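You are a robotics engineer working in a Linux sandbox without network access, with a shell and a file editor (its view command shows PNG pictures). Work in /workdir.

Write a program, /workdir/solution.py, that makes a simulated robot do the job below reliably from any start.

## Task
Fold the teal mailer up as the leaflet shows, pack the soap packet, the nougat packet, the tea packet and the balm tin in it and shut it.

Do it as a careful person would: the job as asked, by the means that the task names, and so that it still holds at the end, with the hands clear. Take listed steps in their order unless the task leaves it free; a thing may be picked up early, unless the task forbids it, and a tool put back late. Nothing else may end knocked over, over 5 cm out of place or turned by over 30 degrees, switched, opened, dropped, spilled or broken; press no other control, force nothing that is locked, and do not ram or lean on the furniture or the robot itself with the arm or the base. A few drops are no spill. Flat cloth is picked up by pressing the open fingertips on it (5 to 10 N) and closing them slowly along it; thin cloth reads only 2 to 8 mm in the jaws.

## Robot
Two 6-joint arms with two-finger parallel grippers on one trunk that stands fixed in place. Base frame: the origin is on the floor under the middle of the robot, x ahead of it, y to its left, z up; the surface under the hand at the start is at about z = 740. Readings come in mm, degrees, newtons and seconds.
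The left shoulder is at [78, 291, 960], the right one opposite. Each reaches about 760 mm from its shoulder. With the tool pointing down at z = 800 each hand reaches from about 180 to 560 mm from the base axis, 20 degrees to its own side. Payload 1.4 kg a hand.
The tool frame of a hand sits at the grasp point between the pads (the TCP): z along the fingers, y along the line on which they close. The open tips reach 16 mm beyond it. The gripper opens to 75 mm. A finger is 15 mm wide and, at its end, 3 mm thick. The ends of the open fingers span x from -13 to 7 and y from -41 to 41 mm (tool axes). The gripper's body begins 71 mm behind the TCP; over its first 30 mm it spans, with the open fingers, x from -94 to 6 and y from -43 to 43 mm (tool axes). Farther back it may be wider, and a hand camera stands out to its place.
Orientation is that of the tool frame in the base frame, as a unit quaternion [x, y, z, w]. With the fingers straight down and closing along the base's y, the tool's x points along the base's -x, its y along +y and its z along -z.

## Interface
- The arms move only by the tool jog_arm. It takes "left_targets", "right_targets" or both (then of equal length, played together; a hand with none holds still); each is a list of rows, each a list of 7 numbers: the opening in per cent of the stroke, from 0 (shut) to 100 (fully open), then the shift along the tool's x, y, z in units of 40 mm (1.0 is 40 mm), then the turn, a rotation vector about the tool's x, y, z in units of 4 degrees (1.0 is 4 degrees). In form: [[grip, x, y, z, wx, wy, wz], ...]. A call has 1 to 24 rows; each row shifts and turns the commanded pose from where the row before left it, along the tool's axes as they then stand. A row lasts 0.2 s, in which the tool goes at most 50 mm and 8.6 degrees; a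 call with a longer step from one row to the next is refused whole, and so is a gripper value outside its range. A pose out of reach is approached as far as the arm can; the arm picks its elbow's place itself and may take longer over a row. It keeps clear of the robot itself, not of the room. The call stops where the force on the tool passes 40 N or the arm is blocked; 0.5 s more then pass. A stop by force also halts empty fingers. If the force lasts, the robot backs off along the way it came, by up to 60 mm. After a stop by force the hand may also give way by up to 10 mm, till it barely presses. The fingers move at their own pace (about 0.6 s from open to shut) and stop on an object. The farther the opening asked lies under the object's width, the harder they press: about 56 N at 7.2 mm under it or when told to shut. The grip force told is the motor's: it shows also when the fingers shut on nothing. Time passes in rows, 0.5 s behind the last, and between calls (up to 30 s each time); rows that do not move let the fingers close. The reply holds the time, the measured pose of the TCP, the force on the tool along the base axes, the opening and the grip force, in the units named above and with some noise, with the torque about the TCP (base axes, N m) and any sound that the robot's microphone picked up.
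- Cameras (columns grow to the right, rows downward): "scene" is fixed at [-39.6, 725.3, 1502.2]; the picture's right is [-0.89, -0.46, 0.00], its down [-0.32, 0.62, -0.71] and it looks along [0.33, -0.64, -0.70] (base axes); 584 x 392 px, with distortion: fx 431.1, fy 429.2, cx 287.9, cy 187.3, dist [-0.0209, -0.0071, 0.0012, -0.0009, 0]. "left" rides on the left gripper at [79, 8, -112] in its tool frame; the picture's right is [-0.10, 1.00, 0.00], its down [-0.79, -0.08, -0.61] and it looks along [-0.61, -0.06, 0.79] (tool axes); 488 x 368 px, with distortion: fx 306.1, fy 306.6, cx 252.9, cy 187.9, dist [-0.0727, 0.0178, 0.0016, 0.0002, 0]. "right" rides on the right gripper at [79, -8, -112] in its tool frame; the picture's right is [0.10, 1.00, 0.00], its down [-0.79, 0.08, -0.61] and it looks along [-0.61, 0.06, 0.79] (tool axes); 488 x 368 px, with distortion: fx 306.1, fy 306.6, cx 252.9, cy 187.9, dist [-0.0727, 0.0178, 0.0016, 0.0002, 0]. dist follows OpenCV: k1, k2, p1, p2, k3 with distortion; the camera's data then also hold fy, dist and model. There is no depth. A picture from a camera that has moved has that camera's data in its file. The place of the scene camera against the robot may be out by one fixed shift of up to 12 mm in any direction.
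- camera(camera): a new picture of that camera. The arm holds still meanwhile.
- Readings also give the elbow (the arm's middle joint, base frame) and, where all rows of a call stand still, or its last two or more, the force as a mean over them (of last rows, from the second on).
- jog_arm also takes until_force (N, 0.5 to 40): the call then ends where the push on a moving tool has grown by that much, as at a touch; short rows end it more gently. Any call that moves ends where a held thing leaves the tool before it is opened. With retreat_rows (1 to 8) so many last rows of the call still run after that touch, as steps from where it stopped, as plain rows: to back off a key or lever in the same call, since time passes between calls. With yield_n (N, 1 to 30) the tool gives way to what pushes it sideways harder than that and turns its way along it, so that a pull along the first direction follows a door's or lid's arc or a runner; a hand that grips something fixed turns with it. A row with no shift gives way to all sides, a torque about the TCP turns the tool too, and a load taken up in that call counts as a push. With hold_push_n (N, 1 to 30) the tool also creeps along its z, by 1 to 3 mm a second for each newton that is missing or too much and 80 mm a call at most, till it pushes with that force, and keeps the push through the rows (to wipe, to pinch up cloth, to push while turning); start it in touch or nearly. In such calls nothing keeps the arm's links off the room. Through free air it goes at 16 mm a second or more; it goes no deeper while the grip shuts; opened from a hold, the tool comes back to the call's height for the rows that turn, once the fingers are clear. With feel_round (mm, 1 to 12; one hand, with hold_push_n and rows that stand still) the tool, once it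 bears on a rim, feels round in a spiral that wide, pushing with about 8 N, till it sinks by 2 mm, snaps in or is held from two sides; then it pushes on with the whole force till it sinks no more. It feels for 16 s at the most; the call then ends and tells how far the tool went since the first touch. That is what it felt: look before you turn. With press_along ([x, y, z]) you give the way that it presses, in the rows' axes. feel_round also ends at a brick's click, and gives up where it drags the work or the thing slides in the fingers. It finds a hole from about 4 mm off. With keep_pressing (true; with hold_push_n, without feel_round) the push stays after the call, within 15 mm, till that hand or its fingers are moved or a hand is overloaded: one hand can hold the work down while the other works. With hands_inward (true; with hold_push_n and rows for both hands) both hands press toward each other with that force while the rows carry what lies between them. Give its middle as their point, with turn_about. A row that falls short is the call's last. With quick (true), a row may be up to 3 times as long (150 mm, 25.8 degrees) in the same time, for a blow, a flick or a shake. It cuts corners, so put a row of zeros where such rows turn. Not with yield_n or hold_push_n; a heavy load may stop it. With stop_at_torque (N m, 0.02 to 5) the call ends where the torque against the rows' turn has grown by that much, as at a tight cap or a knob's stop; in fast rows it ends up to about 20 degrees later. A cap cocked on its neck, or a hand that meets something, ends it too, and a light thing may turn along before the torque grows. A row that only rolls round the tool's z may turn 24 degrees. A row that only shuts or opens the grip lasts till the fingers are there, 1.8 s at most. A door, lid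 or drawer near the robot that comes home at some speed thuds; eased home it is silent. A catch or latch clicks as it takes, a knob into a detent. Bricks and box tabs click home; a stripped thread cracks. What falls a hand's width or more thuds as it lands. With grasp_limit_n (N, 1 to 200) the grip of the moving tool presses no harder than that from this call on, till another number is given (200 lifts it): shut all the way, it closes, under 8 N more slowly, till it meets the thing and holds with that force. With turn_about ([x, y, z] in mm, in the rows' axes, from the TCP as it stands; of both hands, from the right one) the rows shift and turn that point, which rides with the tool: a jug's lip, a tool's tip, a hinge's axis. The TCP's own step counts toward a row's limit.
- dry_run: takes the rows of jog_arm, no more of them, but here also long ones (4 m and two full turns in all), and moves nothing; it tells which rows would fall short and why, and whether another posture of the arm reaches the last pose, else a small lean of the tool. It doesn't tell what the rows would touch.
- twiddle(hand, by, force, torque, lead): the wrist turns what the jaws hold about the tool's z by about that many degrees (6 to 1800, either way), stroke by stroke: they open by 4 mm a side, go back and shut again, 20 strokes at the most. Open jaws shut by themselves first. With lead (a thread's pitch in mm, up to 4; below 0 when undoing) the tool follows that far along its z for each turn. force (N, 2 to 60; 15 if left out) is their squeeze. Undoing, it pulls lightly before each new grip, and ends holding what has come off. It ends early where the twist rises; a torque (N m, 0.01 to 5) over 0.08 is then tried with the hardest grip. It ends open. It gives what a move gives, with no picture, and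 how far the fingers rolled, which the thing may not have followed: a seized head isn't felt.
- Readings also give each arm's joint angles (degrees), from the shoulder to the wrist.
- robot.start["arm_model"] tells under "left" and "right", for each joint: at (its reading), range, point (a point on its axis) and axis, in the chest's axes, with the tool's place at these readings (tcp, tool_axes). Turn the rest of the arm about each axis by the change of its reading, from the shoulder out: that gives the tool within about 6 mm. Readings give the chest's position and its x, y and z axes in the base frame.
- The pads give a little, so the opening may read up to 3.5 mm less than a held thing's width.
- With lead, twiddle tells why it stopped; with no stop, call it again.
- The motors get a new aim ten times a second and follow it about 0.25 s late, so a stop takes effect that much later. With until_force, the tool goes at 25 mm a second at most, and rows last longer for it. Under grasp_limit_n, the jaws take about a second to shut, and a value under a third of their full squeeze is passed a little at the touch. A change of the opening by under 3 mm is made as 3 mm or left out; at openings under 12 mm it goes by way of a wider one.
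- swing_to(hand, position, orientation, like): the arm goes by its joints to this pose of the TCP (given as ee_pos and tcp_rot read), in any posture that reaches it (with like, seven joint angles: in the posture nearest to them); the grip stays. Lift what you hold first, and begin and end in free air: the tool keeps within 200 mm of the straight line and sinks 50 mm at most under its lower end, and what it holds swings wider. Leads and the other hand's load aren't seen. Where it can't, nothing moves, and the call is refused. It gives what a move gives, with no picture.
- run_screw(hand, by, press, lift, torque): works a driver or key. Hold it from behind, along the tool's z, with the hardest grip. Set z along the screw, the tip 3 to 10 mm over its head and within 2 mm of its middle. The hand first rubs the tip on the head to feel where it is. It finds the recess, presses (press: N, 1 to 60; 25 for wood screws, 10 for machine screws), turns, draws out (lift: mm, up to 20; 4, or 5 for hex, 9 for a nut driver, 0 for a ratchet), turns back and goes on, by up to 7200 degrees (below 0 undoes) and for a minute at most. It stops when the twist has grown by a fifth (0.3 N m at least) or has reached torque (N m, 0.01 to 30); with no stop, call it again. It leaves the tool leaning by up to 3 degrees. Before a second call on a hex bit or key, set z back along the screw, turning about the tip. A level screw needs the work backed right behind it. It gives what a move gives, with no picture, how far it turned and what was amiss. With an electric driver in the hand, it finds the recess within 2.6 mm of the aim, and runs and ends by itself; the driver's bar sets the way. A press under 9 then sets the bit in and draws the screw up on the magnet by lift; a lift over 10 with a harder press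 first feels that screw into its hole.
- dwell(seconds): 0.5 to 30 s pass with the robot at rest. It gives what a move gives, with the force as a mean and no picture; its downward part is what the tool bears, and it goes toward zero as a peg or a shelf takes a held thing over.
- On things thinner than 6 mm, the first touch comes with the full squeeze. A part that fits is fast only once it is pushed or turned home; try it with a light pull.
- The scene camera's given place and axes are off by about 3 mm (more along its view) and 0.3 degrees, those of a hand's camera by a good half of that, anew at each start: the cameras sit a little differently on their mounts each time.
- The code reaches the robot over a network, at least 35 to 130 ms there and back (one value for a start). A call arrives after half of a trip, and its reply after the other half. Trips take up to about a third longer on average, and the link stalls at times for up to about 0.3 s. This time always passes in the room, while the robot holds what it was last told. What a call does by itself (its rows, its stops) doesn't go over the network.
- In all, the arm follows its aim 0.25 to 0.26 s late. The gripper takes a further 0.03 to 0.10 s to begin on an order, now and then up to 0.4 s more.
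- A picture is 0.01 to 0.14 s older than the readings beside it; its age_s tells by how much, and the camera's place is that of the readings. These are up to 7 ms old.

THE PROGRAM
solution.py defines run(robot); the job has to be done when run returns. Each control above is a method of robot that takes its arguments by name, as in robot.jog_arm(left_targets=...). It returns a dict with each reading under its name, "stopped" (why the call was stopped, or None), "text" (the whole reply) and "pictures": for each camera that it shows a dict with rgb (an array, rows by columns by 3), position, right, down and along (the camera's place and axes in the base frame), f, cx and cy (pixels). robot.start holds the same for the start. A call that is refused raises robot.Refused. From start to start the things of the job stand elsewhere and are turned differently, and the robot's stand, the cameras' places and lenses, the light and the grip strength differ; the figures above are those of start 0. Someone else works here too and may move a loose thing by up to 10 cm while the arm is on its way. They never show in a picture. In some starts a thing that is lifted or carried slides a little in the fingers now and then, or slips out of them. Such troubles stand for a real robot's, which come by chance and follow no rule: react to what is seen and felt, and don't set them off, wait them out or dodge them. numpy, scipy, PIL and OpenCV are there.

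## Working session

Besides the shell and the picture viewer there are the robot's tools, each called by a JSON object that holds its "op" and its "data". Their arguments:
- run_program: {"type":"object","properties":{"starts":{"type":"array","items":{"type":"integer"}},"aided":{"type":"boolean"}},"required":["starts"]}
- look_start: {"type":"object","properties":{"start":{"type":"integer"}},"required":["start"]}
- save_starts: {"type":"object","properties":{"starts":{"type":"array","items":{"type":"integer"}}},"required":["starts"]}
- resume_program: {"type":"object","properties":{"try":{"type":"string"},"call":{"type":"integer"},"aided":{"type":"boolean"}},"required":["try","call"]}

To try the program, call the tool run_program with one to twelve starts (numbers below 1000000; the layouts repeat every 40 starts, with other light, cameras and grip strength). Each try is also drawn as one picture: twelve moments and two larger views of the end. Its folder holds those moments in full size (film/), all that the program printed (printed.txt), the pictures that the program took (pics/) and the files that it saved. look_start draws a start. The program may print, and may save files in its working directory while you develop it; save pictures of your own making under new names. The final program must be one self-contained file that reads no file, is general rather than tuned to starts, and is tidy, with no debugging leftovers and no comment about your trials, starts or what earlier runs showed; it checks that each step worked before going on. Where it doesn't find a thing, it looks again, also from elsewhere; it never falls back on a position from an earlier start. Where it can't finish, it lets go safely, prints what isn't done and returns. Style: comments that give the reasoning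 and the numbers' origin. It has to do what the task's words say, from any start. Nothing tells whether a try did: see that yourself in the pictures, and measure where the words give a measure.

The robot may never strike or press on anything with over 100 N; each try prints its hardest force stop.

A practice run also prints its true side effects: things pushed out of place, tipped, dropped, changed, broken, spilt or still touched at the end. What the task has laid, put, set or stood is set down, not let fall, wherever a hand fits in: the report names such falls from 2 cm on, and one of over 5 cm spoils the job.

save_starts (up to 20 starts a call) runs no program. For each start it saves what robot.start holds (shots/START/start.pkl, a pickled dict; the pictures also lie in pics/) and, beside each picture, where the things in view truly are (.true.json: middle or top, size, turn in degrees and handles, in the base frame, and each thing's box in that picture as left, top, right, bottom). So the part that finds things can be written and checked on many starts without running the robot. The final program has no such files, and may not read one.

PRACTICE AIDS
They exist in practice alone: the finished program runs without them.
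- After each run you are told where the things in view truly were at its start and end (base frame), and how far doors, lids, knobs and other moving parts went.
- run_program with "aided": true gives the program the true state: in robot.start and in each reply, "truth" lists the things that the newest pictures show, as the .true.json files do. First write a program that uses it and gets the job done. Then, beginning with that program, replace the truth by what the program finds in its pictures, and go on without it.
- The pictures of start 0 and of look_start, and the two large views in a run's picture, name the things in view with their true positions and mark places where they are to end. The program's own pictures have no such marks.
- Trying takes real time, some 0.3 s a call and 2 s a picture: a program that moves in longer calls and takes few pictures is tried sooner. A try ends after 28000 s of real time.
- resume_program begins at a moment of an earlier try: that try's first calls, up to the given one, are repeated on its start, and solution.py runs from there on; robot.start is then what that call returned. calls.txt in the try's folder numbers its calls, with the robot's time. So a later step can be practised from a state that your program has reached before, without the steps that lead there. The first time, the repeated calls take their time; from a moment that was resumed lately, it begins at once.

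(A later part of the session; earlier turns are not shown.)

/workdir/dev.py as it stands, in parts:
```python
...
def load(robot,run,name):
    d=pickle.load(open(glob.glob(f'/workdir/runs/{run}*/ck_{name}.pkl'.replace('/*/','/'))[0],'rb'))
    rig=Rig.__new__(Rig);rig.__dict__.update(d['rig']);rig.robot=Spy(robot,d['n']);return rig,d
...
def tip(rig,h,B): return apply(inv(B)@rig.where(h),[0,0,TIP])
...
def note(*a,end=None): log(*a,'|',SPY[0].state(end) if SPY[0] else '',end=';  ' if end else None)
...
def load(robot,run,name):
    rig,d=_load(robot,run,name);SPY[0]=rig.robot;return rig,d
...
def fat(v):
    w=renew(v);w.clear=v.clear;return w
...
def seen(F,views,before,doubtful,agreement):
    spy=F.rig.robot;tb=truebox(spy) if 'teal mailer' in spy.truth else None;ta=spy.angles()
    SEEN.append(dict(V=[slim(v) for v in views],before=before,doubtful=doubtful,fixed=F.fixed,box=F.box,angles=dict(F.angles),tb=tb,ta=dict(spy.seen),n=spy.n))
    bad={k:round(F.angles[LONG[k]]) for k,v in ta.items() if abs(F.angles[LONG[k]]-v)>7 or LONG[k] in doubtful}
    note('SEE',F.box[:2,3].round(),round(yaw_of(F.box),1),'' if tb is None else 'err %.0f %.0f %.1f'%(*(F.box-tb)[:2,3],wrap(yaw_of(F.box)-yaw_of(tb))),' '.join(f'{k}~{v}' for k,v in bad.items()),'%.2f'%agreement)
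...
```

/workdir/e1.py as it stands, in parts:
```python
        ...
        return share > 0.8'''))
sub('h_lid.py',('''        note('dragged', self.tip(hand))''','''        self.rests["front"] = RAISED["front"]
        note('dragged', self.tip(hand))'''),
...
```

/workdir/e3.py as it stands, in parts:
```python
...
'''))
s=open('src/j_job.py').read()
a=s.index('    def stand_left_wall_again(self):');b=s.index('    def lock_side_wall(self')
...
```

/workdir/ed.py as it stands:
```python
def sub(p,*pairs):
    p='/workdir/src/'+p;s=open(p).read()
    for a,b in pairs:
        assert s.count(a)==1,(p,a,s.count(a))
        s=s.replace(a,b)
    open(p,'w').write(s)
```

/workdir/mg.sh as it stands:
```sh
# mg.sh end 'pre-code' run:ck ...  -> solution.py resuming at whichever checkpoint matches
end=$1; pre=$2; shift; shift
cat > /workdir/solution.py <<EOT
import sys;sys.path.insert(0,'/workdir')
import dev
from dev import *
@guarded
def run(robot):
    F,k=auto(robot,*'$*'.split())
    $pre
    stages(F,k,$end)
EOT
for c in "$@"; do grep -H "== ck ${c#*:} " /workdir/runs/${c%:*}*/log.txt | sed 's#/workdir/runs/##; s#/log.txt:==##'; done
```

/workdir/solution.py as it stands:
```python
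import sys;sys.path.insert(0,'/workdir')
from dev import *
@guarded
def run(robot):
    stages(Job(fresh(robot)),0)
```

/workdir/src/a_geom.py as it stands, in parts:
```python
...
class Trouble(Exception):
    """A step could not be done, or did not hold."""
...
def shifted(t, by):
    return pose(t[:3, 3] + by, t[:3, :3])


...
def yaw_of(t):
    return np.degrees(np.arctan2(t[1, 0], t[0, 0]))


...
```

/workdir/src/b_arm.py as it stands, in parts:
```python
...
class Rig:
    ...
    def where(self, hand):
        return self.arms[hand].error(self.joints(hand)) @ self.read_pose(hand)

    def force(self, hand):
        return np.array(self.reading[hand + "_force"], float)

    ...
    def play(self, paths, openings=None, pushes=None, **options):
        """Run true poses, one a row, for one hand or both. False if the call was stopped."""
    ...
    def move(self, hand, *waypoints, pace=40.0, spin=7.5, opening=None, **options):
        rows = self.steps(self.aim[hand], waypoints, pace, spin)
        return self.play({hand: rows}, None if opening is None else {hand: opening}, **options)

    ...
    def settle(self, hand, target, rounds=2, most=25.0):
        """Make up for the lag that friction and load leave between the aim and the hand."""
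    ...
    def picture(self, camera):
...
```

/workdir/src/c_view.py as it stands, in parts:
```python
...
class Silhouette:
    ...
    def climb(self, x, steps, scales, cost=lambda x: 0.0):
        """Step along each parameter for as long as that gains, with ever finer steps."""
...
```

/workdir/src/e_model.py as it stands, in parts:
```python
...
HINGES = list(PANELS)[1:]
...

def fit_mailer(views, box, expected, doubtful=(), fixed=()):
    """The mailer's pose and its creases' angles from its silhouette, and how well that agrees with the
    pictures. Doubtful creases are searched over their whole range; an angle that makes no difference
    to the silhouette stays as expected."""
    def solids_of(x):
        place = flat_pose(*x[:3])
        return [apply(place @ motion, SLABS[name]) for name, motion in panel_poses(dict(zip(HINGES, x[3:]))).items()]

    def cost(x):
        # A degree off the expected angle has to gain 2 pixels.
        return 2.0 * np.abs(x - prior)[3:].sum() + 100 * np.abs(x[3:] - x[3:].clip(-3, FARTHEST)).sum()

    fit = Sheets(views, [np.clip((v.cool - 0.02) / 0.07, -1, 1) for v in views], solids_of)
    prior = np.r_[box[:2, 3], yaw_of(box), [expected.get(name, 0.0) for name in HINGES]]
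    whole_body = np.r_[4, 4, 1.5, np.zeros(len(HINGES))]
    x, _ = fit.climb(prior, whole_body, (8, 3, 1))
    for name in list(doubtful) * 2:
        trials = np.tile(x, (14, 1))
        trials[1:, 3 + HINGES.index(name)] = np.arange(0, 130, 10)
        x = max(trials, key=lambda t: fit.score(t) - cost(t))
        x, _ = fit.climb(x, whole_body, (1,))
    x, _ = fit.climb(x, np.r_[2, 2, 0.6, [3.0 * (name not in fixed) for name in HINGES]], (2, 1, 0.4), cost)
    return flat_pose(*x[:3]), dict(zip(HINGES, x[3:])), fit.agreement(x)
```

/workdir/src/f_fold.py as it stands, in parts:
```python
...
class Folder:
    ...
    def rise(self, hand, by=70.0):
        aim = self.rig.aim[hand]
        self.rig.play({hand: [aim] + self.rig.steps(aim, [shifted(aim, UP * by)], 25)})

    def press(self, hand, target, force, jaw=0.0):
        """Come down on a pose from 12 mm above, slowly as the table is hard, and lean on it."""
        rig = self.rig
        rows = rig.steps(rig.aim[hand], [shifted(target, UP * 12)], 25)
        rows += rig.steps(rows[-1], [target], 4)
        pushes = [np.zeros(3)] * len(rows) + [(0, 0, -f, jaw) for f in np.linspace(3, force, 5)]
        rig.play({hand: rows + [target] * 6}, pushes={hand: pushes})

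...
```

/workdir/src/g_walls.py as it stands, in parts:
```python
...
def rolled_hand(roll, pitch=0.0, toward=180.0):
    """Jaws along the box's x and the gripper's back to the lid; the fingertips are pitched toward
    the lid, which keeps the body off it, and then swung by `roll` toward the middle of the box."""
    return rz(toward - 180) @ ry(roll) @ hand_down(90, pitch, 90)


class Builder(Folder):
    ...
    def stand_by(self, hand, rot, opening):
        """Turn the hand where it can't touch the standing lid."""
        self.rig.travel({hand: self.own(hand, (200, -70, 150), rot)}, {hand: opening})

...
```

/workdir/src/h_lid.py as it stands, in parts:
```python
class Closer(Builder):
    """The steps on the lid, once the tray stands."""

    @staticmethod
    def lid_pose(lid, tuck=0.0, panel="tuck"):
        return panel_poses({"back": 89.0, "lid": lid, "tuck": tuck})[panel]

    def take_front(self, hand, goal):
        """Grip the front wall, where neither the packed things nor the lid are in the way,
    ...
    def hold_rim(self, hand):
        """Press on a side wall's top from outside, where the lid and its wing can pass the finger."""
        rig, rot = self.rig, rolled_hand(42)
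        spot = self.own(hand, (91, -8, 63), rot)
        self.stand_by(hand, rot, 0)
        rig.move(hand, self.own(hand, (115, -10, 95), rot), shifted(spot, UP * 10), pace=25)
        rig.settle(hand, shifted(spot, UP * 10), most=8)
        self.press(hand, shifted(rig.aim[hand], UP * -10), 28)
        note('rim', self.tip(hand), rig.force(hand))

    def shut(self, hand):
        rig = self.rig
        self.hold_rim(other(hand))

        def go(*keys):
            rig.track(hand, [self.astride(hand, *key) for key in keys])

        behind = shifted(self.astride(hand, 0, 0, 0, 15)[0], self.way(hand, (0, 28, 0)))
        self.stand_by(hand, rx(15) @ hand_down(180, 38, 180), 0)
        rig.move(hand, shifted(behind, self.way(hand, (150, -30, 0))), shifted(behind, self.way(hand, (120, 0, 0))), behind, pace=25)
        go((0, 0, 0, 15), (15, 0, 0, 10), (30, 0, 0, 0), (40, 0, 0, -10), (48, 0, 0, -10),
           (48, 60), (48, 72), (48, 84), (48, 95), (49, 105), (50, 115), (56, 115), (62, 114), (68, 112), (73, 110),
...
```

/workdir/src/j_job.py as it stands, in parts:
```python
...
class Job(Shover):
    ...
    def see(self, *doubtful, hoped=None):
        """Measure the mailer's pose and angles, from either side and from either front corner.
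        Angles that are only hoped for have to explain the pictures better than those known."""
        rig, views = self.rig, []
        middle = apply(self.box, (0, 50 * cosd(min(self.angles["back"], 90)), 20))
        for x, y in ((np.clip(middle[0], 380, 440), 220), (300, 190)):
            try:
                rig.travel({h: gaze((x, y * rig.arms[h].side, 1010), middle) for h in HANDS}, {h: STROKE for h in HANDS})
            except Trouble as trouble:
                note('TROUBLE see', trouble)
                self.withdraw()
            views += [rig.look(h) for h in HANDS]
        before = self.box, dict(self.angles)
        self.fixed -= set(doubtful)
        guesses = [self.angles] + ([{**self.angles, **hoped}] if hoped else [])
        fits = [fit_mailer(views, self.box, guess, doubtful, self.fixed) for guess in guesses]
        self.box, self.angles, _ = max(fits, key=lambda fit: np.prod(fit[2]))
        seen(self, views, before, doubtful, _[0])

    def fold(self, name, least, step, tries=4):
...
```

```bash
cd /workdir && cat src/b_arm.py
```

```text
# -------------------------------------------------------------------- arms

JOINTS = [0, 1, 3, 4, 5, 6]     # the third of the seven listed joints is a fixed dummy
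TIP = 16.0                      # the fingertips reach this far beyond the TCP
STROKE = 75.0
# Degrees by which each joint yields per N m of gravity load without its motor
# noticing, and rough link masses (kg) for that load; both fitted to camera measurements.
SAG = np.array([0.0, 0.06, 0.12, 0.7, 0.5, 0.0])
MASSES = (1.2, 1.0, 0.45, 0.4, 0.9)
# The motors hold their aim like springs (N m per radian, from force against lag).
STIFFNESS = np.array([80.0, 80.0, 80.0, 11.0, 10.0, 10.0])
FLEX = 0.6                      # mm a newton by which links and gears give unseen by the motors
# Corners of the gripper's body and the hand camera (tool frame).
HULL = np.array([(x, y, z) for x in (-94, 6) for y in (-43, 43) for z in (-71, -101)] + [(95, 0, -112)]
                + [(-44 + x, y, -170) for x, y in ((34, 0), (-34, 0), (0, 34), (0, -34))], float)
# The robot's own collision check, as dry_run shows it: balls on the hand (x, y, z, radius) keep out of the
# plate that carries the arms (its front, side and top) and out of each arm's foot (its radius and top).
BALLS = np.array([(x, y * side, z, radius) for side in (-1, 1) for x, y, z, radius in (
    (-78, 28, -84, 23), (-10, 39, -53, 39), (91, 13, -119, 17), (-8, 34, -6, 31), (-80, 47, -60, 30), (-44, 0, -170, 34))], float)
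PLATE, FOOT = np.array([150.0, 422.0, 851.0]), np.array([48.0, 985.0])


def jog_rows(poses, opening):
    """The rows that lead from each commanded pose to the next, in the robot's units."""
    steps = [inv(a) @ b for a, b in zip(poses, poses[1:])]
    grip = float(np.clip(100 * opening / STROKE, 0, 100))
    return [[grip, *(s[:3, 3] / 40).tolist(), *(rotvec(s[:3, :3]) / 4).tolist()] for s in steps]


class Arm:
    """Kinematics of one arm, with the joint offsets that separate its readings from the truth."""

    def __init__(self, start, hand):
        model = start["arm_model"][hand]
        chest = np.array(start["chest position"], float)
        self.hand = hand
        self.side = 1 if hand == LEFT else -1
        self.rest = np.array(model["at"], float)[JOINTS]
        self.low, self.high = np.array(model["range"], float)[JOINTS].T
        self.least = np.maximum(self.low, (-360, -360, 24, -360, -360, -360))   # the elbow is straight at 14
        self.points = np.array(model["point"], float)[JOINTS] + chest
        self.axes = np.array([unit(a) for a in np.array(model["axis"])[JOINTS]])
        tool = Rotation.from_matrix(np.array(model["tool_axes"]).T).as_matrix()
        self.tool = pose(np.array(model["tcp"]) + chest, tool)
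        self.offsets = np.zeros(6)
        self.mount = np.eye(4)      # error of the camera's seat on the hand

    def chain(self, q):
        """Tool pose, and a point and the axis of each joint, at joint angles q."""
        rot, shift = np.eye(3), np.zeros(3)
        points, axes = np.empty((6, 3)), np.empty((6, 3))
        for i in range(6):
            points[i], axes[i] = rot @ self.points[i] + shift, rot @ self.axes[i]
            rot = rot @ turn(self.axes[i], q[i] - self.rest[i])
            shift = points[i] - rot @ self.points[i]
        return pose(shift, rot) @ self.tool, points, axes

    def forward(self, q):
        return self.chain(q)[0]

    def solve(self, target, q):
        """Joint angles nearest to q for a tool pose, and the miss in mm (1 degree counts 3.5 mm)."""
        q = np.array(q, float)
        for _ in range(40):
            tool, points, axes = self.chain(q)
            spin = np.radians(rotvec(target[:3, :3] @ tool[:3, :3].T))
            miss = np.r_[target[:3, 3] - tool[:3, 3], 200 * spin]
            if np.linalg.norm(miss) < 0.05:
                break
            jac = np.vstack([np.cross(axes, tool[:3, 3] - points).T, 200 * axes.T])
            step = np.degrees(np.linalg.solve(jac.T @ jac + 25 * np.eye(6), jac.T @ miss))
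            q = np.clip(q + step * min(1, 20 / np.abs(step).max()), self.low, self.high)
        return q, np.linalg.norm(miss)

    def sag(self, q):
        tool, points, axes = self.chain(q)
        centres = [(points[1] + points[2]) / 2, (points[2] + points[3]) / 2, points[3], points[4],
                   apply(tool, (-40, 0, -110))]
        torque = np.zeros(6)
        for centre, mass, carried_by in zip(centres, MASSES, (2, 3, 3, 4, 6)):
            moment = np.cross(centre - points[:carried_by], (0, 0, -9.81e-3 * mass))
            torque[:carried_by] += (moment * axes[:carried_by]).sum(1)
        return SAG * torque

    def error(self, q):
        """The rigid motion that takes the pose read at q to the true one."""
        return self.forward(q + self.offsets + self.sag(q)) @ inv(self.forward(q))

    def give(self, q, push):
        """Degrees by which the joints lag their aim while the tool exerts `push`: a force in the
        base frame, at the fingertips or at the place along the jaws' line that a fourth number gives."""
        tool, points, axes = self.chain(q)
        at = apply(tool, (0, push[3] if len(push) > 3 else 0, TIP))
        torque = np.cross(axes, at - points) @ push[:3] / 1000
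        return np.degrees(torque / STIFFNESS)

    def yielding(self, q, way, jaw=0.0):
        """By how much (mm, base frame) the fingertip lags its aim for each newton that it pushes this way."""
        tip = (0, jaw, TIP)
        return apply(self.forward(q + self.give(q, (*way, jaw))), tip) - apply(self.forward(q), tip) + FLEX * way

    def command_for(self, target, q, push=None):
        """The pose to ask for so that the tool truly comes to `target` and pushes there with the
        force `push`; the joint angles asked; the miss."""
        bias = self.offsets + self.sag(q)
        true_q, miss = self.solve(target, q + bias)
        q = true_q - self.offsets - self.sag(true_q - bias)
        if push is not None:
            q = q + self.give(q, push)
        asked = np.clip(q, self.least + 0.5, self.high - 0.5)
        return self.forward(asked), asked, miss + 2 * np.abs(asked - q).sum()

    def posture(self, target):
        """Joint angles for a true pose, whatever the arm's present ones; None if out of reach."""
        bearing = np.degrees(np.arctan2(target[1, 3] - self.points[0, 1], target[0, 3] - self.points[0, 0]))
        for roll in (0, -80, 80):
            _, q, miss = self.command_for(target, np.array([-bearing, 40, 85, 45, 90, roll]))
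            if miss < 0.5:
                return q
        return None

    def clearance(self, command):
        """How far (mm) the hand is from the robot's body."""
        x, y, z = apply(command, BALLS[:, :3]).T
        beyond = (np.c_[x, np.abs(y), z] - PLATE, np.c_[np.hypot(x - self.points[0, 0], y - self.points[0, 1]), z] - FOOT)
        return min((np.linalg.norm(np.maximum(b, 0), axis=1) - BALLS[:, 3]).min() for b in beyond)

    def margin(self, q):
        """Degrees left to the nearest joint limit."""
        return min((q - self.least).min(), (self.high - q).min())


class Rig:
    """The robot's controls in terms of true tool poses."""

    carrying = False
    clicks = 0
    stop = ""       # why the last move was stopped

    def __init__(self, robot):
        self.robot = robot
        self.reading = robot.start
        self.arms = {h: Arm(robot.start, h) for h in HANDS}
        self.command = {h: self.read_pose(h) for h in HANDS}
        self.opening = {h: self.reading[h + "_opening"] for h in HANDS}
        self.aim = {h: self.where(h) for h in HANDS}

    def read_pose(self, hand):
        rot = Rotation.from_quat(self.reading[hand + "_tcp_rot"]).as_matrix()
        return pose(self.reading[hand + "_ee_pos"], rot)

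    def joints(self, hand):
        return np.array(self.reading[hand + "_joint angles"], float)[JOINTS]

    def where(self, hand):
        return self.arms[hand].error(self.joints(hand)) @ self.read_pose(hand)

    def force(self, hand):
        return np.array(self.reading[hand + "_force"], float)

    def gap(self, hand):
        return self.reading[hand + "_opening"]

    @staticmethod
    def steps(first, waypoints, pace=40.0, spin=7.5):
        """One pose a row along straight legs; a row may take 50 mm and 8.6 degrees at the most."""
        rows = []
        for point in waypoints:
            distance, angle = apart(first, point)
            count = max(1, int(np.ceil(max(distance / pace, angle / spin) - 1e-6)))
            rows += [blend(first, point, (i + 1) / count) for i in range(count)]
            first = point
        return rows

    def trace(self, hand, rows, q=None, pushes=None, room=8.0, slack=0.5):
        """Commands and joint angles for true poses, or None where the arm would miss
        one by more than `slack` or have less than `room` to the robot's body."""
        arm = self.arms[hand]
        q = self.joints(hand) if q is None else q
        commands, angles = [], []
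        for i, row in enumerate(rows):
            command, q, miss = arm.command_for(row, q, None if pushes is None else pushes[min(i, len(pushes) - 1)])
            if miss > slack or arm.clearance(command) < room:
                return None
            commands.append(command)
            angles.append(q)
        return commands, angles

    def play(self, paths, openings=None, pushes=None, **options):
        """Run true poses, one a row, for one hand or both. False if the call was stopped."""
        count = max(len(p) for p in paths.values())
        plan = {}
        for hand, path in paths.items():
            path = list(path) + [path[-1]] * (count - len(path))
            traced = self.trace(hand, path, pushes=(pushes or {}).get(hand), room=-6, slack=7)
            if traced is None:
                raise Trouble(f"the {hand} arm can't reach where it has to go")
            gaps = list(np.atleast_1d((openings or {}).get(hand, self.opening[hand])))
            plan[hand] = list(zip(path, traced[0], gaps + [gaps[-1]] * (count - len(gaps))))
        done = 0
        while done < count:
            rows, ends, command = {hand: [] for hand in plan}, [], dict(self.command)
            for i in range(done, count):
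                # A change of push moves the command too, which can make a row longer than allowed.
                parts = max(len(self.steps(command[h], [plan[h][i][1]], 49, 8.4)) for h in plan)
                if len(ends) + parts > 24:
                    break
                ends += [i] * parts
                for hand in plan:
                    marks = [blend(command[hand], plan[hand][i][1], k / parts) for k in range(parts + 1)]
                    rows[hand] += jog_rows(marks, plan[hand][i][2])
                    command[hand] = marks[-1]
            try:
                self.reading = self.robot.jog_arm(**{h + "_targets": r for h, r in rows.items()}, **options)
            except self.robot.Refused as refusal:
                raise Trouble(f"a move was refused: {refusal}") from None
            self.clicks += sum(line.count("click") for line in self.reading["text"].splitlines() if "heard" in line)
            done = ends[-1] + 1
            for hand in plan:
                self.aim[hand], self.command[hand], self.opening[hand] = plan[hand][done - 1]
            self.stop = why = self.reading["stopped"] or ""
            if why or "out of reach" in self.reading["text"]:
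                # A springy flap that touches both fingers and gives way counts as a lost hold.
                row = re.search(r"row (\d+)", why)
                harmless = "left the tool" in why and not self.carrying
                # A stop sets the commands of both hands back to poses that aren't told.
                for hand in sorted(HANDS, key=lambda h: h in plan):
                    if hand in plan or not harmless:
                        self.command[hand], self.aim[hand] = self.read_pose(hand), self.where(hand)
                    self.restate(hand)
                if not harmless:
                    return False
                if row:
                    done = max(ends[min(int(row[1]), len(ends)) - 1], ends[0] + (ends[0] < count - 1))
        return True

    def restate(self, hand):
        command = self.command[hand]
        with suppress(self.robot.Refused):
            self.reading = self.robot.swing_to(hand=hand, position=command[:3, 3].tolist(),
                                               orientation=Rotation.from_matrix(command[:3, :3]).as_quat().tolist(),
                                               like=list(self.reading[hand + "_joint angles"]))

    def move(self, hand, *waypoints, pace=40.0, spin=7.5, opening=None, **options):
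        rows = self.steps(self.aim[hand], waypoints, pace, spin)
        return self.play({hand: rows}, None if opening is None else {hand: opening}, **options)

    def ease(self, hand, waypoints, pushes=None):
        """The least joint margin along these poses; -1 if the arm can't take them all."""
        q = self.arms[hand].posture(waypoints[0])
        traced = None if q is None else self.trace(hand, waypoints, q, pushes)
        return -1 if traced is None else min(self.arms[hand].margin(q) for q in traced[1])

    def route(self, hand, goal):
        """Rows to a pose in free air. The position goes straight, but the turn follows the joints,
        since the shortest turn may lie beyond the wrist's range."""
        arm, start = self.arms[hand], self.aim[hand]
        first, last = self.joints(hand), arm.posture(goal)
        if last is None:
            raise Trouble(f"the {hand} arm can't reach where it has to go")
        count = int(max(np.abs(last - first).max() / 6.5, apart(start, goal)[0] / 36, apart(start, goal)[1] / 6.5)) + 1
        shares = np.arange(1, count + 1) / count
        swung = [arm.error(q) @ arm.forward(q) for q in first + shares[:, None] * (last - first)]
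        straight = [pose(blend(start, goal, s)[:3, 3], t[:3, :3]) for s, t in zip(shares, swung)]
        swung = [shifted(t, (0, 0, max(0, s[2, 3] - t[2, 3]))) for s, t in zip(straight, swung)]
        # Close to the robot's body the way has to bow out.
        for bow in (0, 30, 60):
            for rows in (straight, swung):
                rows = [shifted(row, (bow * min(1, 2 * sind(180 * s)), 0, 0)) for s, row in zip(shares, rows)]
                if self.trace(hand, rows, room=3) is not None:
                    return rows
        return swung

    def allows(self, hand, poses):
        """Whether the robot's own check, which knows the shape of its body, lets a hand travel
        to the first of these poses and go on through the others."""
        traced = self.trace(hand, self.route(hand, poses[0]) + poses[1:], room=0)
        if traced is None:
            return False
        commands = traced[0][::-1][::len(traced[0]) // 24 + 1][::-1]
        with suppress(self.robot.Refused):
            rows = jog_rows([self.command[hand], *commands], STROKE)
            return "fall short" not in self.robot.dry_run(**{hand + "_targets": rows})["text"]
        return False

    def travel(self, goals, openings=None):
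        """Go to poses in free air. A row that falls a little short, close to the robot's body, does no harm."""
        for _ in range(3):
            if self.play({h: self.route(h, goal) for h, goal in goals.items()}, openings):
                return
            if self.stop:
                break
        raise Trouble("an arm was stopped on its way")

    def settle(self, hand, target, rounds=2, most=25.0):
        """Make up for the lag that friction and load leave between the aim and the hand."""
        for _ in range(rounds):
            lag = apply(target, (0, 0, TIP)) - apply(self.where(hand), (0, 0, TIP))
            lead = self.aim[hand][:3, 3] + lag - target[:3, 3]
            if np.linalg.norm(lag) < 1.2 or np.linalg.norm(lead) > most:
                break
            self.play({hand: [shifted(self.aim[hand], lag)] * 2})

    def drive(self, hand, marks, force, most, jaw=0.0):
        """Go through close (pose, direction) marks against a flap that resists along those directions.
        The arm gives 2 to 11 mm a newton, so each step is led by the force that the last lag showed.
        Gives the last push, and the share of the marks that were reached."""
        arm, tip = self.arms[hand], (0, jaw, TIP)
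        for reached, (mark, way) in enumerate(list(marks) + [marks[-1]]):
            for _ in range(5):
                push, target = force * way, shifted(mark, way * force * FLEX)
                if not self.play({hand: self.steps(self.aim[hand], [target], 12)}, pushes={hand: [(*push, jaw)]}):
                    raise Trouble("a flap is stuck")
                soft = arm.yielding(self.joints(hand), way, jaw)
                lag = apply(target, tip) - apply(self.where(hand), tip)
                if DEBUG: note('d%.1f' % force, *lag.round().astype(int), end=' ')
                force = float(np.clip(force + lag @ soft / (soft @ soft + 2), 0, most))
                if lag @ way < 6:
                    break
            else:
                break
        return push, reached / len(marks)

    def track(self, hand, marks, most=45.0):
        """Go through close (pose, opening) marks under a load whose direction isn't known:
        the lag that is left at each mark is added to the lead of the next aim."""
        lead = np.zeros(3)
        for mark, opening in marks:
            for _ in range(4):
                # Should the flap slip away, the hand must not strike the table.
                lead[2] = max(lead[2], TABLE - 6 - apply(mark, (0, 0, TIP))[2])
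                rows = self.steps(self.aim[hand], [shifted(mark, lead)], 8, 4)
                if not self.play({hand: rows}, {hand: np.linspace(self.opening[hand], opening, len(rows) + 1)[1:]}):
                    raise Trouble("a flap is stuck")
                lag = apply(mark, (0, 0, TIP)) - apply(self.where(hand), (0, 0, TIP))
                if DEBUG: note('t', *lag.round().astype(int), end=' ')
                lead = lead + 0.9 * lag
                lead *= most / max(most, np.linalg.norm(lead))
                if np.linalg.norm(lag) < 4.5:
                    break
            if DEBUG: note('lead', lead.round())

    def back_off(self, hand, waypoints, push, pace=15.0):
        """Leave a loaded pose, dropping the push over the first rows."""
        rows = self.steps(self.aim[hand], waypoints, pace)
        self.play({hand: rows}, pushes={hand: [push * share for share in (0.75, 0.5, 0.25, 0)]})

    def loosen(self, hand):
        """Open the jaws by 20 mm wherever the hand is."""
        self.opening[hand] = min(self.gap(hand) + 20, STROKE)
        with suppress(self.robot.Refused):
            rows = jog_rows([self.command[hand]] * 5, self.opening[hand])
            self.reading = self.robot.jog_arm(**{hand + "_targets": rows}, grasp_limit_n=200)

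    def grip(self, hand, opening, **options):
        return self.play({hand: [self.aim[hand]]}, {hand: opening}, **options)

    def picture(self, camera):
        view = View(self.robot.camera(camera=camera)["pictures"][camera], camera)
        if camera in HANDS:
            view.q, view.tool = self.joints(camera), self.read_pose(camera)
            view.seat = inv(view.tool) @ view.place
            view.place = self.where(camera) @ view.seat @ self.arms[camera].mount
            view.hide(self.where(camera), self.gap(camera))
        return view

    def look(self, hand):
        """A hand's picture once the arm has come to rest, as a picture is older than the readings."""
        self.reading = self.robot.dwell(seconds=0.5)
        return self.picture(hand)
```

```bash
cd /workdir && cat src/c_view.py src/d_blank.py
```

```text
# ----------------------------------------------------------------- pictures

# A map of the table: a cell every 4 mm, rows along the robot's x, columns along its y.
CELL = 4.0
GROUND = np.stack(np.meshgrid(np.arange(0, 900, CELL), np.arange(-760, 760, CELL), [TABLE], indexing="ij"), -1)[:, :, 0]


class View:
    """A picture with its camera's model."""

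    def __init__(self, data, name):
        self.name = name
        self.rgb = np.asarray(data["rgb"])
        axes = np.array([data["right"], data["down"], data["along"]], float).T
        self.place = pose(data["position"], Rotation.from_matrix(axes).as_matrix())
        self.focal = np.array([data["f"], data.get("fy", data["f"])], float)
        self.centre = np.array([data["cx"], data["cy"]], float)
        self.dist = np.array(data.get("dist", np.zeros(5)), float)
        r, g, b = cv2.split(cv2.GaussianBlur(self.rgb.astype(np.float32), (0, 0), 0.7))
        # Teal has much less red than green and blue, wood much more, and the grey robot
        # lies between; the 30 keeps the grain of dark pixels from counting as colour.
        self.cool = ((g + b) / 2 - r) / (r + g + b + 30)
        self.teal = self.cool > 0.07
        self.warm = (self.cool < -0.08) & (r > 70)
        # Log ratios of red and blue to green don't change with brightness, and a cast only shifts them.
        self.chroma, self.bright = np.log(np.dstack([r + 4, b + 4]) / (g + 4)[..., None]), np.maximum(r, g)
        self.clear = np.ones(r.shape, np.uint8)

    def hide(self, tool, gap):
        """Mark what the camera's own gripper covers: two pyramids of fingers on the body."""
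        sections = (((-8, 7), 3, TIP), ((-50, 7), 20, -25), ((-94, 8), 30, -62))
        parts = [[(x, side * (gap / 2 + y), z) for xs, thick, z in sections for x in xs for y in (0, thick)]
                 for side in (-1, 1)]
        parts.append([(x, y, z) for x in (-96, 8) for y in (-46, 46) for z in (-68, -90)])
        self.clear = cv2.erode(1 - self.cover([apply(tool, corners) for corners in parts]), np.ones((9, 9)))

    def project(self, points, place=None):
        place = self.place if place is None else place
        local = (np.asarray(points, float) - place[:3, 3]) @ place[:3, :3]
        depth = np.maximum(local[..., 2], 1e-3)
        x, y = local[..., 0] / depth, local[..., 1] / depth
        k1, k2, p1, p2, k3 = self.dist
        r2 = np.minimum(x * x + y * y, 1.5)     # beyond the picture the polynomial folds back
        radial = 1 + r2 * (k1 + r2 * (k2 + r2 * k3))
        flat = np.stack([x * radial + 2 * p1 * x * y + p2 * (r2 + 2 * x * x),
                         y * radial + p1 * (r2 + 2 * y * y) + 2 * p2 * x * y], -1)
        return np.clip(flat * self.focal + self.centre, -1e4, 1e4)

    def on_level(self, pixels, z):
        """Where the rays through these pixels meet the level plane at height z."""
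        matrix = np.array([[self.focal[0], 0, self.centre[0]], [0, self.focal[1], self.centre[1]], [0, 0, 1]])
        flat = cv2.undistortPoints(np.asarray(pixels, float).reshape(-1, 1, 2), matrix, self.dist).reshape(-1, 2)
        rays = np.c_[flat, np.ones(len(flat))] @ self.place[:3, :3].T
        return self.place[:3, 3] + rays * ((z - self.place[2, 3]) / rays[:, 2])[:, None]

    @staticmethod
    def sample(image, pixels):
        pixels = np.asarray(pixels, np.float32)
        grid = pixels.reshape(-1, pixels.shape[-2], 2)
        values = cv2.remap(image.astype(np.float32), grid[..., 0], grid[..., 1], cv2.INTER_LINEAR)
        return values.reshape(pixels.shape[:-1] + image.shape[2:])

    def from_above(self, image, height=0.0):
        """An image of this camera laid on the table's map; 0 where it shows nothing of it."""
        ahead = (GROUND - self.place[:3, 3]) @ self.place[:3, 2] > 0
        return self.sample(image * self.clear, self.project(GROUND + (0, 0, height))) * ahead

    def cover(self, solids):
        """The mask of what these convex solids, each given by its corners, cover in the picture."""
        mask = np.zeros(self.clear.shape, np.uint8)
        pixels = np.round(self.project(np.vstack(solids)) * 8).astype(np.int32)
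        for corners in np.split(pixels, np.cumsum([len(s) for s in solids[:-1]], dtype=int)):
            cv2.fillConvexPoly(mask, cv2.convexHull(corners), 1, shift=3)
        return mask


class Silhouette:
    """Fits a model to pictures by the pixels that it covers: each pixel votes for or against being covered."""

    def __init__(self, views, votes, solids_of):
        self.views, self.solids_of = views, solids_of
        self.votes = [(vote * view.clear).astype(np.float32) for view, vote in zip(views, votes)]

    def covers(self, x):
        solids = self.solids_of(x)
        return [view.cover(solids) for view in self.views]

    def score(self, x):
        return sum(cv2.sumElems(cv2.copyTo(vote, cover))[0] for vote, cover in zip(self.votes, self.covers(x)))

    def agreement(self, x):
        """The mean vote of the covered pixels, and their number."""
        count = sum(int((cover & view.clear).sum()) for view, cover in zip(self.views, self.covers(x)))
        return self.score(x) / max(count, 1), count

    def climb(self, x, steps, scales, cost=lambda x: 0.0):
        """Step along each parameter for as long as that gains, with ever finer steps."""
        x = np.array(x, float)
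        best = self.score(x) - cost(x)
        for scale in scales:
            for _ in range(8):
                before = best
                for step in np.diag(steps)[np.nonzero(steps)] * scale:
                    for way in (step, -step):
                        moved = False
                        while (value := self.score(x + way) - cost(x + way)) > best:
                            x, best, moved = x + way, value, True
                        if moved:
                            break
                if best == before:
                    break
        return x, best
# ------------------------------------------------------------ the flat blank
# Box frame: origin on the table under the middle of the floor panel, x along the
# long side, y toward the lid, z up. All sizes were measured on the blank, in mm.

CARD = 3.0
HALF_OUTLINE = [
    (0, -104.5), (7, -107.5), (10.5, -114.6), (95, -114.6), (95, -112.8), (122, -110.6), (146.5, -97.6),
    (146.5, -60), (146.5, -57.9), (156.3, -57.9), (163, -54), (218.8, -50.9), (218.8, 50.9), (163, 54),
    (156.3, 57.9), (146.5, 57.9), (146.5, 60), (146.5, 97.6), (122, 110.4), (95, 112.3), (95, 114.6), (87, 117),
    (99.5, 120.8), (112, 130), (125.5, 147.6), (135, 164.2), (135, 200.4), (87.2, 216.6), (87.2, 224.3),
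    (81.9, 224.3), (81.9, 256), (78.6, 266.4), (72, 272.6), (62, 275.8), (0, 275.8)]
OUTLINE = np.array(HALF_OUTLINE + [(-x, y) for x, y in HALF_OUTLINE[-2:0:-1]], float)


def search_blank(views):
    """The pose at which the blank's outline best covers teal and leaves wood outside,
    and the share of the blank that is seen there."""
    evidence = np.clip(sum(v.from_above(v.teal * 1.0 - v.warm) for v in views), -1, 1).astype(np.float32)
    half, best = 78, (-np.inf,)
    padded = np.pad(evidence, half)
    for yaw in range(0, 360, 3):
        shape = np.zeros((2 * half + 1,) * 2, np.float32)
        corners = (OUTLINE @ rz(yaw)[:2, :2].T)[:, ::-1] / CELL + half
        cv2.fillPoly(shape, [np.round(corners).astype(np.int32)], 1)
        ring = cv2.dilate(shape, np.ones((11, 11))) - shape
        _, score, _, (column, row) = cv2.minMaxLoc(cv2.matchTemplate(padded, shape - 0.6 * ring, cv2.TM_CCORR))
        if score > best[0]:
            best = score, pose(GROUND[row, column], rz(yaw)), score / (shape + 0.6 * ring).sum()
    return best[1:]


def edge_points(polygon, spacing=4.0, shortest=8.0):
    """Points along an anticlockwise polygon's sides, with their outward normals."""
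    points, normals = [], []
    for a, b in zip(polygon, np.roll(polygon, -1, 0)):
        length = np.linalg.norm(b - a)
        if length >= shortest:
            count = max(1, int(length / spacing))
            points += [a + (b - a) * (i + 0.5) / count for i in range(count)]
            normals += [np.array([b[1] - a[1], a[0] - b[0]]) / length] * count
    return np.array(points), np.array(normals)


def match_outline(view, place, reach):
    """Pair the blank's outline, seen from `place` (box frame), with the teal-to-wood edges within
    `reach` pixels. Gives the model points, the pixels found and the edges' normals there."""
    flat, normal = edge_points(OUTLINE)
    # An edge that faces the camera shows the card's dark side, which ends on the table.
    facing = ((place[:2, 3] - flat) * normal).sum(1) > 0
    points = np.c_[flat, np.where(facing, 0, CARD)]
    pixels = view.project(points, place)
    along = view.project(points + np.c_[-normal[:, 1], normal[:, 0], 0 * facing], place) - pixels
    across = np.c_[along[:, 1], -along[:, 0]] / (np.linalg.norm(along, axis=1)[:, None] + 1e-9)
    outward = view.project(points + np.c_[normal, 0 * facing], place) - pixels
    across *= np.sign((outward * across).sum(1))[:, None]
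    offsets = np.arange(-reach - 3, reach + 3.1, 0.5)
    lines = pixels[:, None] + across[:, None] * offsets[None, :, None]
    teal, warm, red = (view.sample(image, lines) for image in (view.teal, view.warm, view.rgb[..., 0]))
    rise = (red[:, 7:-5] - red[:, 5:-7]).clip(0) * (teal[:, :-12] > 0.5) * (warm[:, 12:] > 0.5)
    offsets = offsets[6:-6]
    score = rise / (1 + (offsets / reach) ** 2)
    weight = rise ** 2 * (np.abs(np.arange(len(offsets)) - score.argmax(1)[:, None]) <= 3)
    found = pixels + across * ((weight * offsets).sum(1) / (weight.sum(1) + 1e-9))[:, None]
    good = score.max(1) > 3
    return points[good], found[good], across[good]


def edge_misses(view, place, matches):
    points, pixels, normals = matches
    return ((view.project(points, place) - pixels) * normals).sum(1)


def fit_camera(view, guess, reaches=(45, 45, 30, 30, 20, 12, 8, 5, 3, 3)):
    """The camera's pose over the flat blank, from its outline. An uncalibrated hand camera is
    mostly turned (up to 6 degrees, 35 pixels), so its position is held while the search is wide."""
    place = guess
    for reach in reaches:
        matches = match_outline(view, place, reach)
        if len(matches[0]) < 30:
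            return None

        def moved(x, place=place):
            return pose(place[:3, 3] + x[:3], from_rotvec(x[3:] / 3.5) @ place[:3, :3])

        def misses(x):
            trial = moved(x)
            drift = (trial[:3, 3] - guess[:3, 3]) * (0.1 if reach > 10 else 0.02)
            return np.r_[edge_misses(view, trial, matches), drift]

        place = moved(least_squares(misses, np.zeros(6), loss="cauchy", f_scale=max(0.5, reach / 8)).x)
    if np.median(np.abs(edge_misses(view, place, matches))) > 0.6:
        return None
    return place, matches


def calibrate(rig, sightings, box):
    """Fit both arms' joint offsets, the cameras' seats and the blank's pose to hand pictures of it.
    The priors are the stated errors: a degree at the shoulder, up to three at the wrist, 2 mm at a seat."""
    spread = np.tile(np.r_[0.8, 1.0, 1.5, 2.0, 2.0, 3.0, 1.2, 1.2, 2.0, 0.2, 0.2, 0.2], 2)
    notes = []
    for view, place, matches in sightings:
        # How firmly the picture fixes each way of moving the camera; edges are good to about half a
        # pixel but err together, and the arm's play adds about 1 mm and 0.25 degrees that no model has.
        base = edge_misses(view, place, matches)
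        jac = np.array([edge_misses(view, place @ pose(d[:3], from_rotvec(d[3:])), matches) - base
                        for d in np.eye(6) * 0.01]).T / 0.01
        covariance = np.linalg.inv(jac.T @ jac / 1.5 ** 2 + 1e-4 * np.eye(6))
        covariance += np.diag([1.0] * 3 + [0.2] * 3) ** 2
        arm = rig.arms[view.name]
        notes.append((view, place, np.linalg.cholesky(np.linalg.inv(covariance)).T, view.q + arm.sag(view.q),
                      inv(arm.forward(view.q)) @ view.tool @ view.seat))

    def unpack(x):
        parts = {h: (p[:6], pose(p[6:9], from_rotvec(p[9:]))) for h, p in zip(HANDS, x[:24].reshape(2, 12))}
        return parts, pose(box[:3, 3] + [x[24], x[25], 0], rz(x[26]) @ box[:3, :3])

    def misses(x):
        parts, trial = unpack(x)
        rows = [x[:24] / spread, x[24:] / (15, 15, 3)]
        for view, place, weight, q, seat in notes:
            offsets, mount = parts[view.name]
            slip = inv(trial @ place) @ rig.arms[view.name].forward(q + offsets) @ seat @ mount
            rows.append(weight @ np.r_[slip[:3, 3], rotvec(slip[:3, :3])])
        return np.concatenate(rows)

    fit = least_squares(misses, np.zeros(27), loss="soft_l1", f_scale=2.0)
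    parts, box = unpack(fit.x)
    for hand, (offsets, mount) in parts.items():
        rig.arms[hand].offsets, rig.arms[hand].mount = offsets, mount
    for hand in HANDS:
        arm = rig.arms[hand]
        rig.aim[hand] = arm.error(rig.joints(hand)) @ rig.command[hand]
    return box, np.sqrt(np.mean(fit.fun[27:] ** 2))
```

View /workdir/runs/119_start133/film.png

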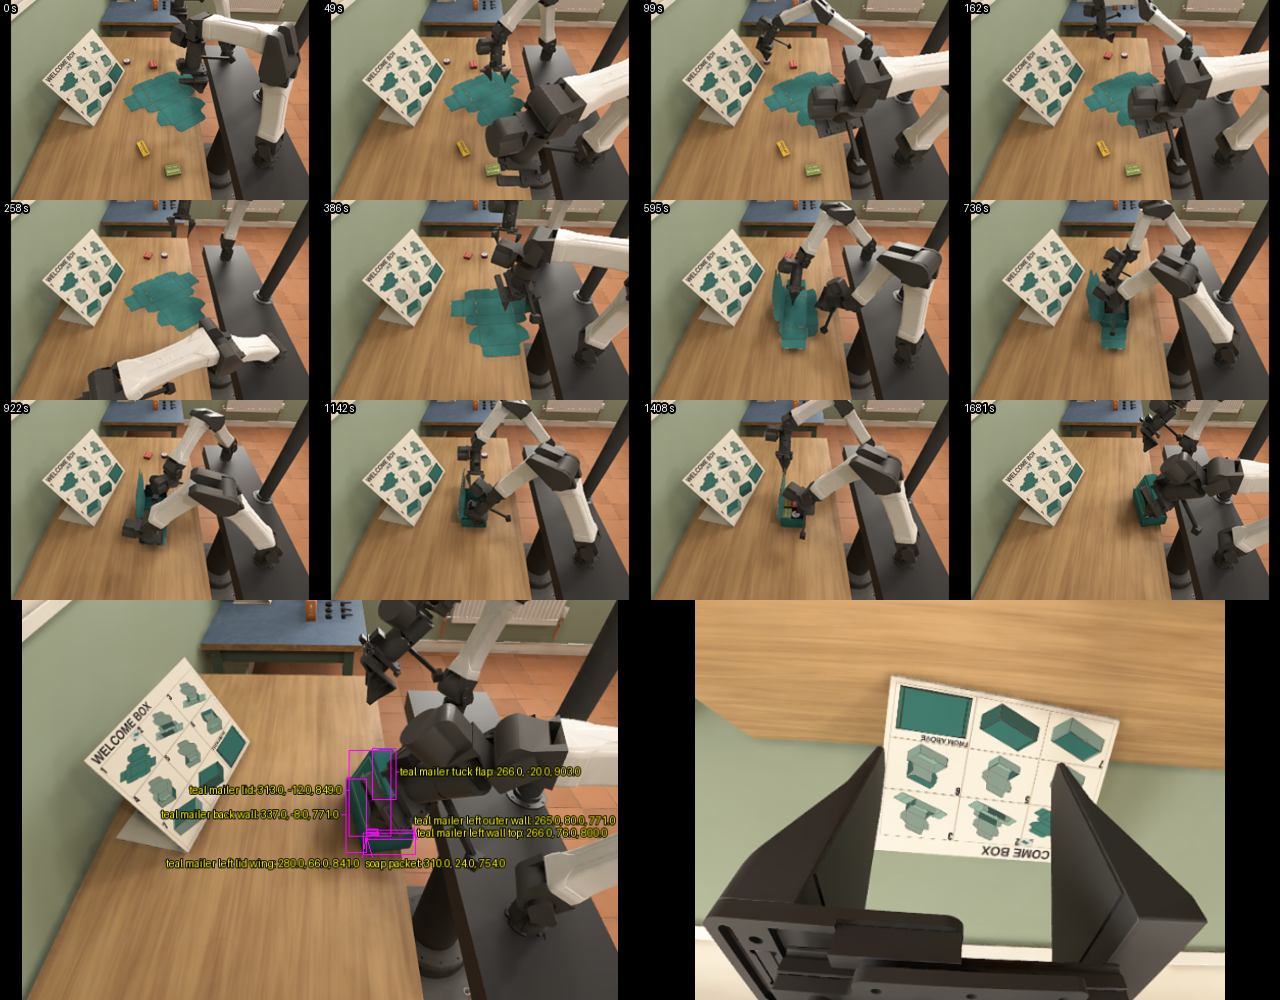

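```bash
cd /workdir && cat > e4.py <<'EOF'
from ed import sub
sub('h_lid.py',('''        rig, rot = self.rig, rolled_hand(42)
        spot = self.own(hand, (91, -8, 63), rot)
        self.stand_by(hand, rot, 0)
        rig.move(hand, self.own(hand, (115, -10, 95), rot), shifted(spot, UP * 10), pace=25)
        rig.settle(hand, shifted(spot, UP * 10), most=8)
        self.press(hand, shifted(rig.aim[hand], UP * -10), 28)
        note('rim', self.tip(hand), rig.force(hand))
''','''        rig, rot = self.rig, rolled_hand(42)
        self.stand_by(hand, rot, 0)
        for x in RIM:
            above = self.own(hand, (x, -8, 73), rot)
            rig.move(hand, self.own(hand, (115, -10, 95), rot), above, pace=25)
            rig.settle(hand, above, most=8)
            spot = shifted(rig.aim[hand], UP * -10)
            # A light press first tells whether the fingertip has caught the strip, which is only 7 mm wide.
            self.press(hand, spot, 10)
            note('rim0', self.tip(hand), rig.force(hand))
            if self.tip(hand)[2] > 47:
                rig.play({hand: [spot] * 5}, pushes={hand: [-force * UP for force in (15, 20, 24, 28)]})
                note('rim', self.tip(hand), rig.force(hand))
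                if self.tip(hand)[2] > 35:
                    return
            rig.aim[hand] = rig.where(hand)
            self.rise(hand, 85 - self.tip(hand)[2])
        raise Trouble("the finger won't stay on the side wall")
'''),('''class Closer(Builder):''','''RIM = [90.5, 88, 86]


class Closer(Builder):'''))
sub('e_model.py',('def fit_mailer(views, box, expected, doubtful=(), fixed=()):','def fit_mailer(views, box, expected, doubtful, fixed, radius=0):'),
('''    to the silhouette stays as expected."""''','''    to the silhouette stays as expected. The mailer may have moved by `radius` mm from `box`."""'''),
('''    x, _ = fit.climb(prior, whole_body, (8, 3, 1))
''','''    shifts = range(-radius, radius + 1, 40)
    starts = [prior + np.r_[dx, dy, np.zeros(len(HINGES) + 1)] for dx in shifts for dy in shifts]
    x, _ = fit.climb(max(starts, key=fit.score), whole_body, (8, 3, 1))
'''))
sub('j_job.py',('''        fits = [fit_mailer(views, self.box, guess, doubtful, self.fixed) for guess in guesses]
        self.box, self.angles, _ = max(fits, key=lambda fit: np.prod(fit[2]))
        seen(self, views, before, doubtful, _[0])
''','''        for radius in (0, 200):
            fits = [fit_mailer(views, self.box, guess, doubtful, self.fixed, radius) for guess in guesses]
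            box, angles, (agreement, _) = max(fits, key=lambda fit: np.prod(fit[2]))
            # With the packed things and the shade inside, a true fit still has a mean vote of a half.
            if agreement > (0.35 if radius else 0.43):
                self.box, self.angles = box, angles
                seen(self, views, before, doubtful, agreement)
                return
            note('LOST', agreement)
            views.append(rig.picture("scene"))
        raise Trouble("the mailer isn't to be seen where it was")
'''))
EOF
python e4.py; cat t32.py; cat > t60.py <<'EOF'
from dev import *
import sys
S=pickle.load(open('runs/119_start133/seen.pkl','rb'))
s=S[-2];V=[fat(v) for v in s['V']]
for r in (0,200):
    t=time.time();b,a,g=fit_mailer(V,s['before'][0],s['before'][1],s['doubtful'],s['fixed'],r)
    print(b[:2,3],yaw_of(b),{k:round(a[k]) for k in('lid','tuck','left wing','right wing')},g,time.time()-t)
print(s['tb'][:2,3],yaw_of(s['tb']))
EOF
python t60.py; grep -B8 -A6 "stopped" runs/119_start138/log.txt | cut -c1-200 | head -50
```

```text
import sys;sys.path.insert(0,'/workdir')
import dev
from dev import *
S=pickle.load(open(f'runs/{sys.argv[1]}/seen.pkl','rb'));s=S[int(sys.argv[2])]
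ims=[]
for v in s['V']:
    v=fat(v);im=v.rgb.copy()
    for name,m in panel_poses(s['angles']).items():
        p=v.project(apply(s['box']@m,SLABS[name][::2]));cv2.polylines(im,[np.round(p).astype(np.int32)],True,(255,0,0),1)
    c=np.clip((v.cool-0.02)/0.07,-1,1)*127+128
    ims.append(np.vstack([im[:280],np.repeat(c[:280,:,None],3,2).astype(np.uint8)]))
cv2.imwrite('tmp.png',cv2.resize(np.hstack(ims),None,fx=.75,fy=.75,interpolation=cv2.INTER_AREA)[...,::-1])
[ 736.6 -210.4] -110.39999999999995 {'lid': 81, 'tuck': 10, 'left wing': 106, 'right wing': 109} (0.33042366472718127, 16200) 0.32445621490478516
[277.  -18.4] -81.29999999999998 {'lid': 28, 'tuck': 57, 'left wing': 103, 'right wing': 109} (0.6858109109563032, 62494) 0.3269529342651367
[282.  -17.1] -80.0354103807717
== ck 2 at call 175 t=270
blank [467.  56.] -111 0.95 | #180 
shove left [-146.5   80.     0.   130. ] expect [417. -44.] -122 | #180 
   lag 18 | #187 x=423 y=-47 yaw=-119
   lag -18 | #188 x=402 y=-79
blank [403. -68.] -118 0.96 | #194 
shove right [-195.   -52.2   90.    95. ] expect [435. -71.] -137 | #194 
   lag 24 | #200 x=426 y=-88 yaw=-132
   #201 stopped: stopped in row 3 (right hand): the force on the tool passed its limit at 40 N (the readings are from after the stop); the commanded pose is now the measured one
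   lag -16 | #203 x=442 y=-99 yaw=-141
blank [446. -92.] -140 0.96 | #209 x=444 y=-101
shove right [ 111.   208.4 -109.    65. ] expect [440. -40.] -150 | #209 
   lag 13 | #216 x=440 y=-54 yaw=-148
   lag 2 | #217 y=-45
blank [437. -32.] -148 0.96 | #223 x=438 y=-42 yaw=-150
--
== ck 12 at call 965 t=1599
dragged [ 41.4 -56.   39.6] | #972 x=452
front 2.5 [ 43.4 -55.8  37.6] | #973 
gripped 2.0 | #976 lid=-3 T=16
bent [-50.4  54.  169.1] [-48.   54.6 170. ] | #978 lid=-7 T=94
off | #981 lid=-1 T=55
SEE [452.  -1.] -89.2 err -0 14 1.9 T~58 0.50 | #994 
rim [94.6 -9.6 54.3] [-1.8 -1.4 25.9] | #999 
   #1024 stopped: stopped in row 2 (left hand): the held thing left the tool; the commanded pose is now the measured one
   #1028 stopped: stopped in row 3 (left hand): the held thing left the tool; the commanded pose is now the measured one
pressed [-0.5  1.5 12.5] [  7.4 -42.1  58.9] | #1037 F=89 lid=90 T=90 x=448 y=-10 yaw=-95
done | #1038 x=450 y=-12
SEE [448.   3.] -92.8 err -2 15 2.1  0.82 | #1048 
== ck 13 at call 1048 t=1731
wall 2452
```

```bash
cd /workdir && sh mg.sh 13 "dev.RIM[:]=[95,90.5,88]" 119_start133:12
```

```text
119_start133 ck 12 at call 934 t=1533
```

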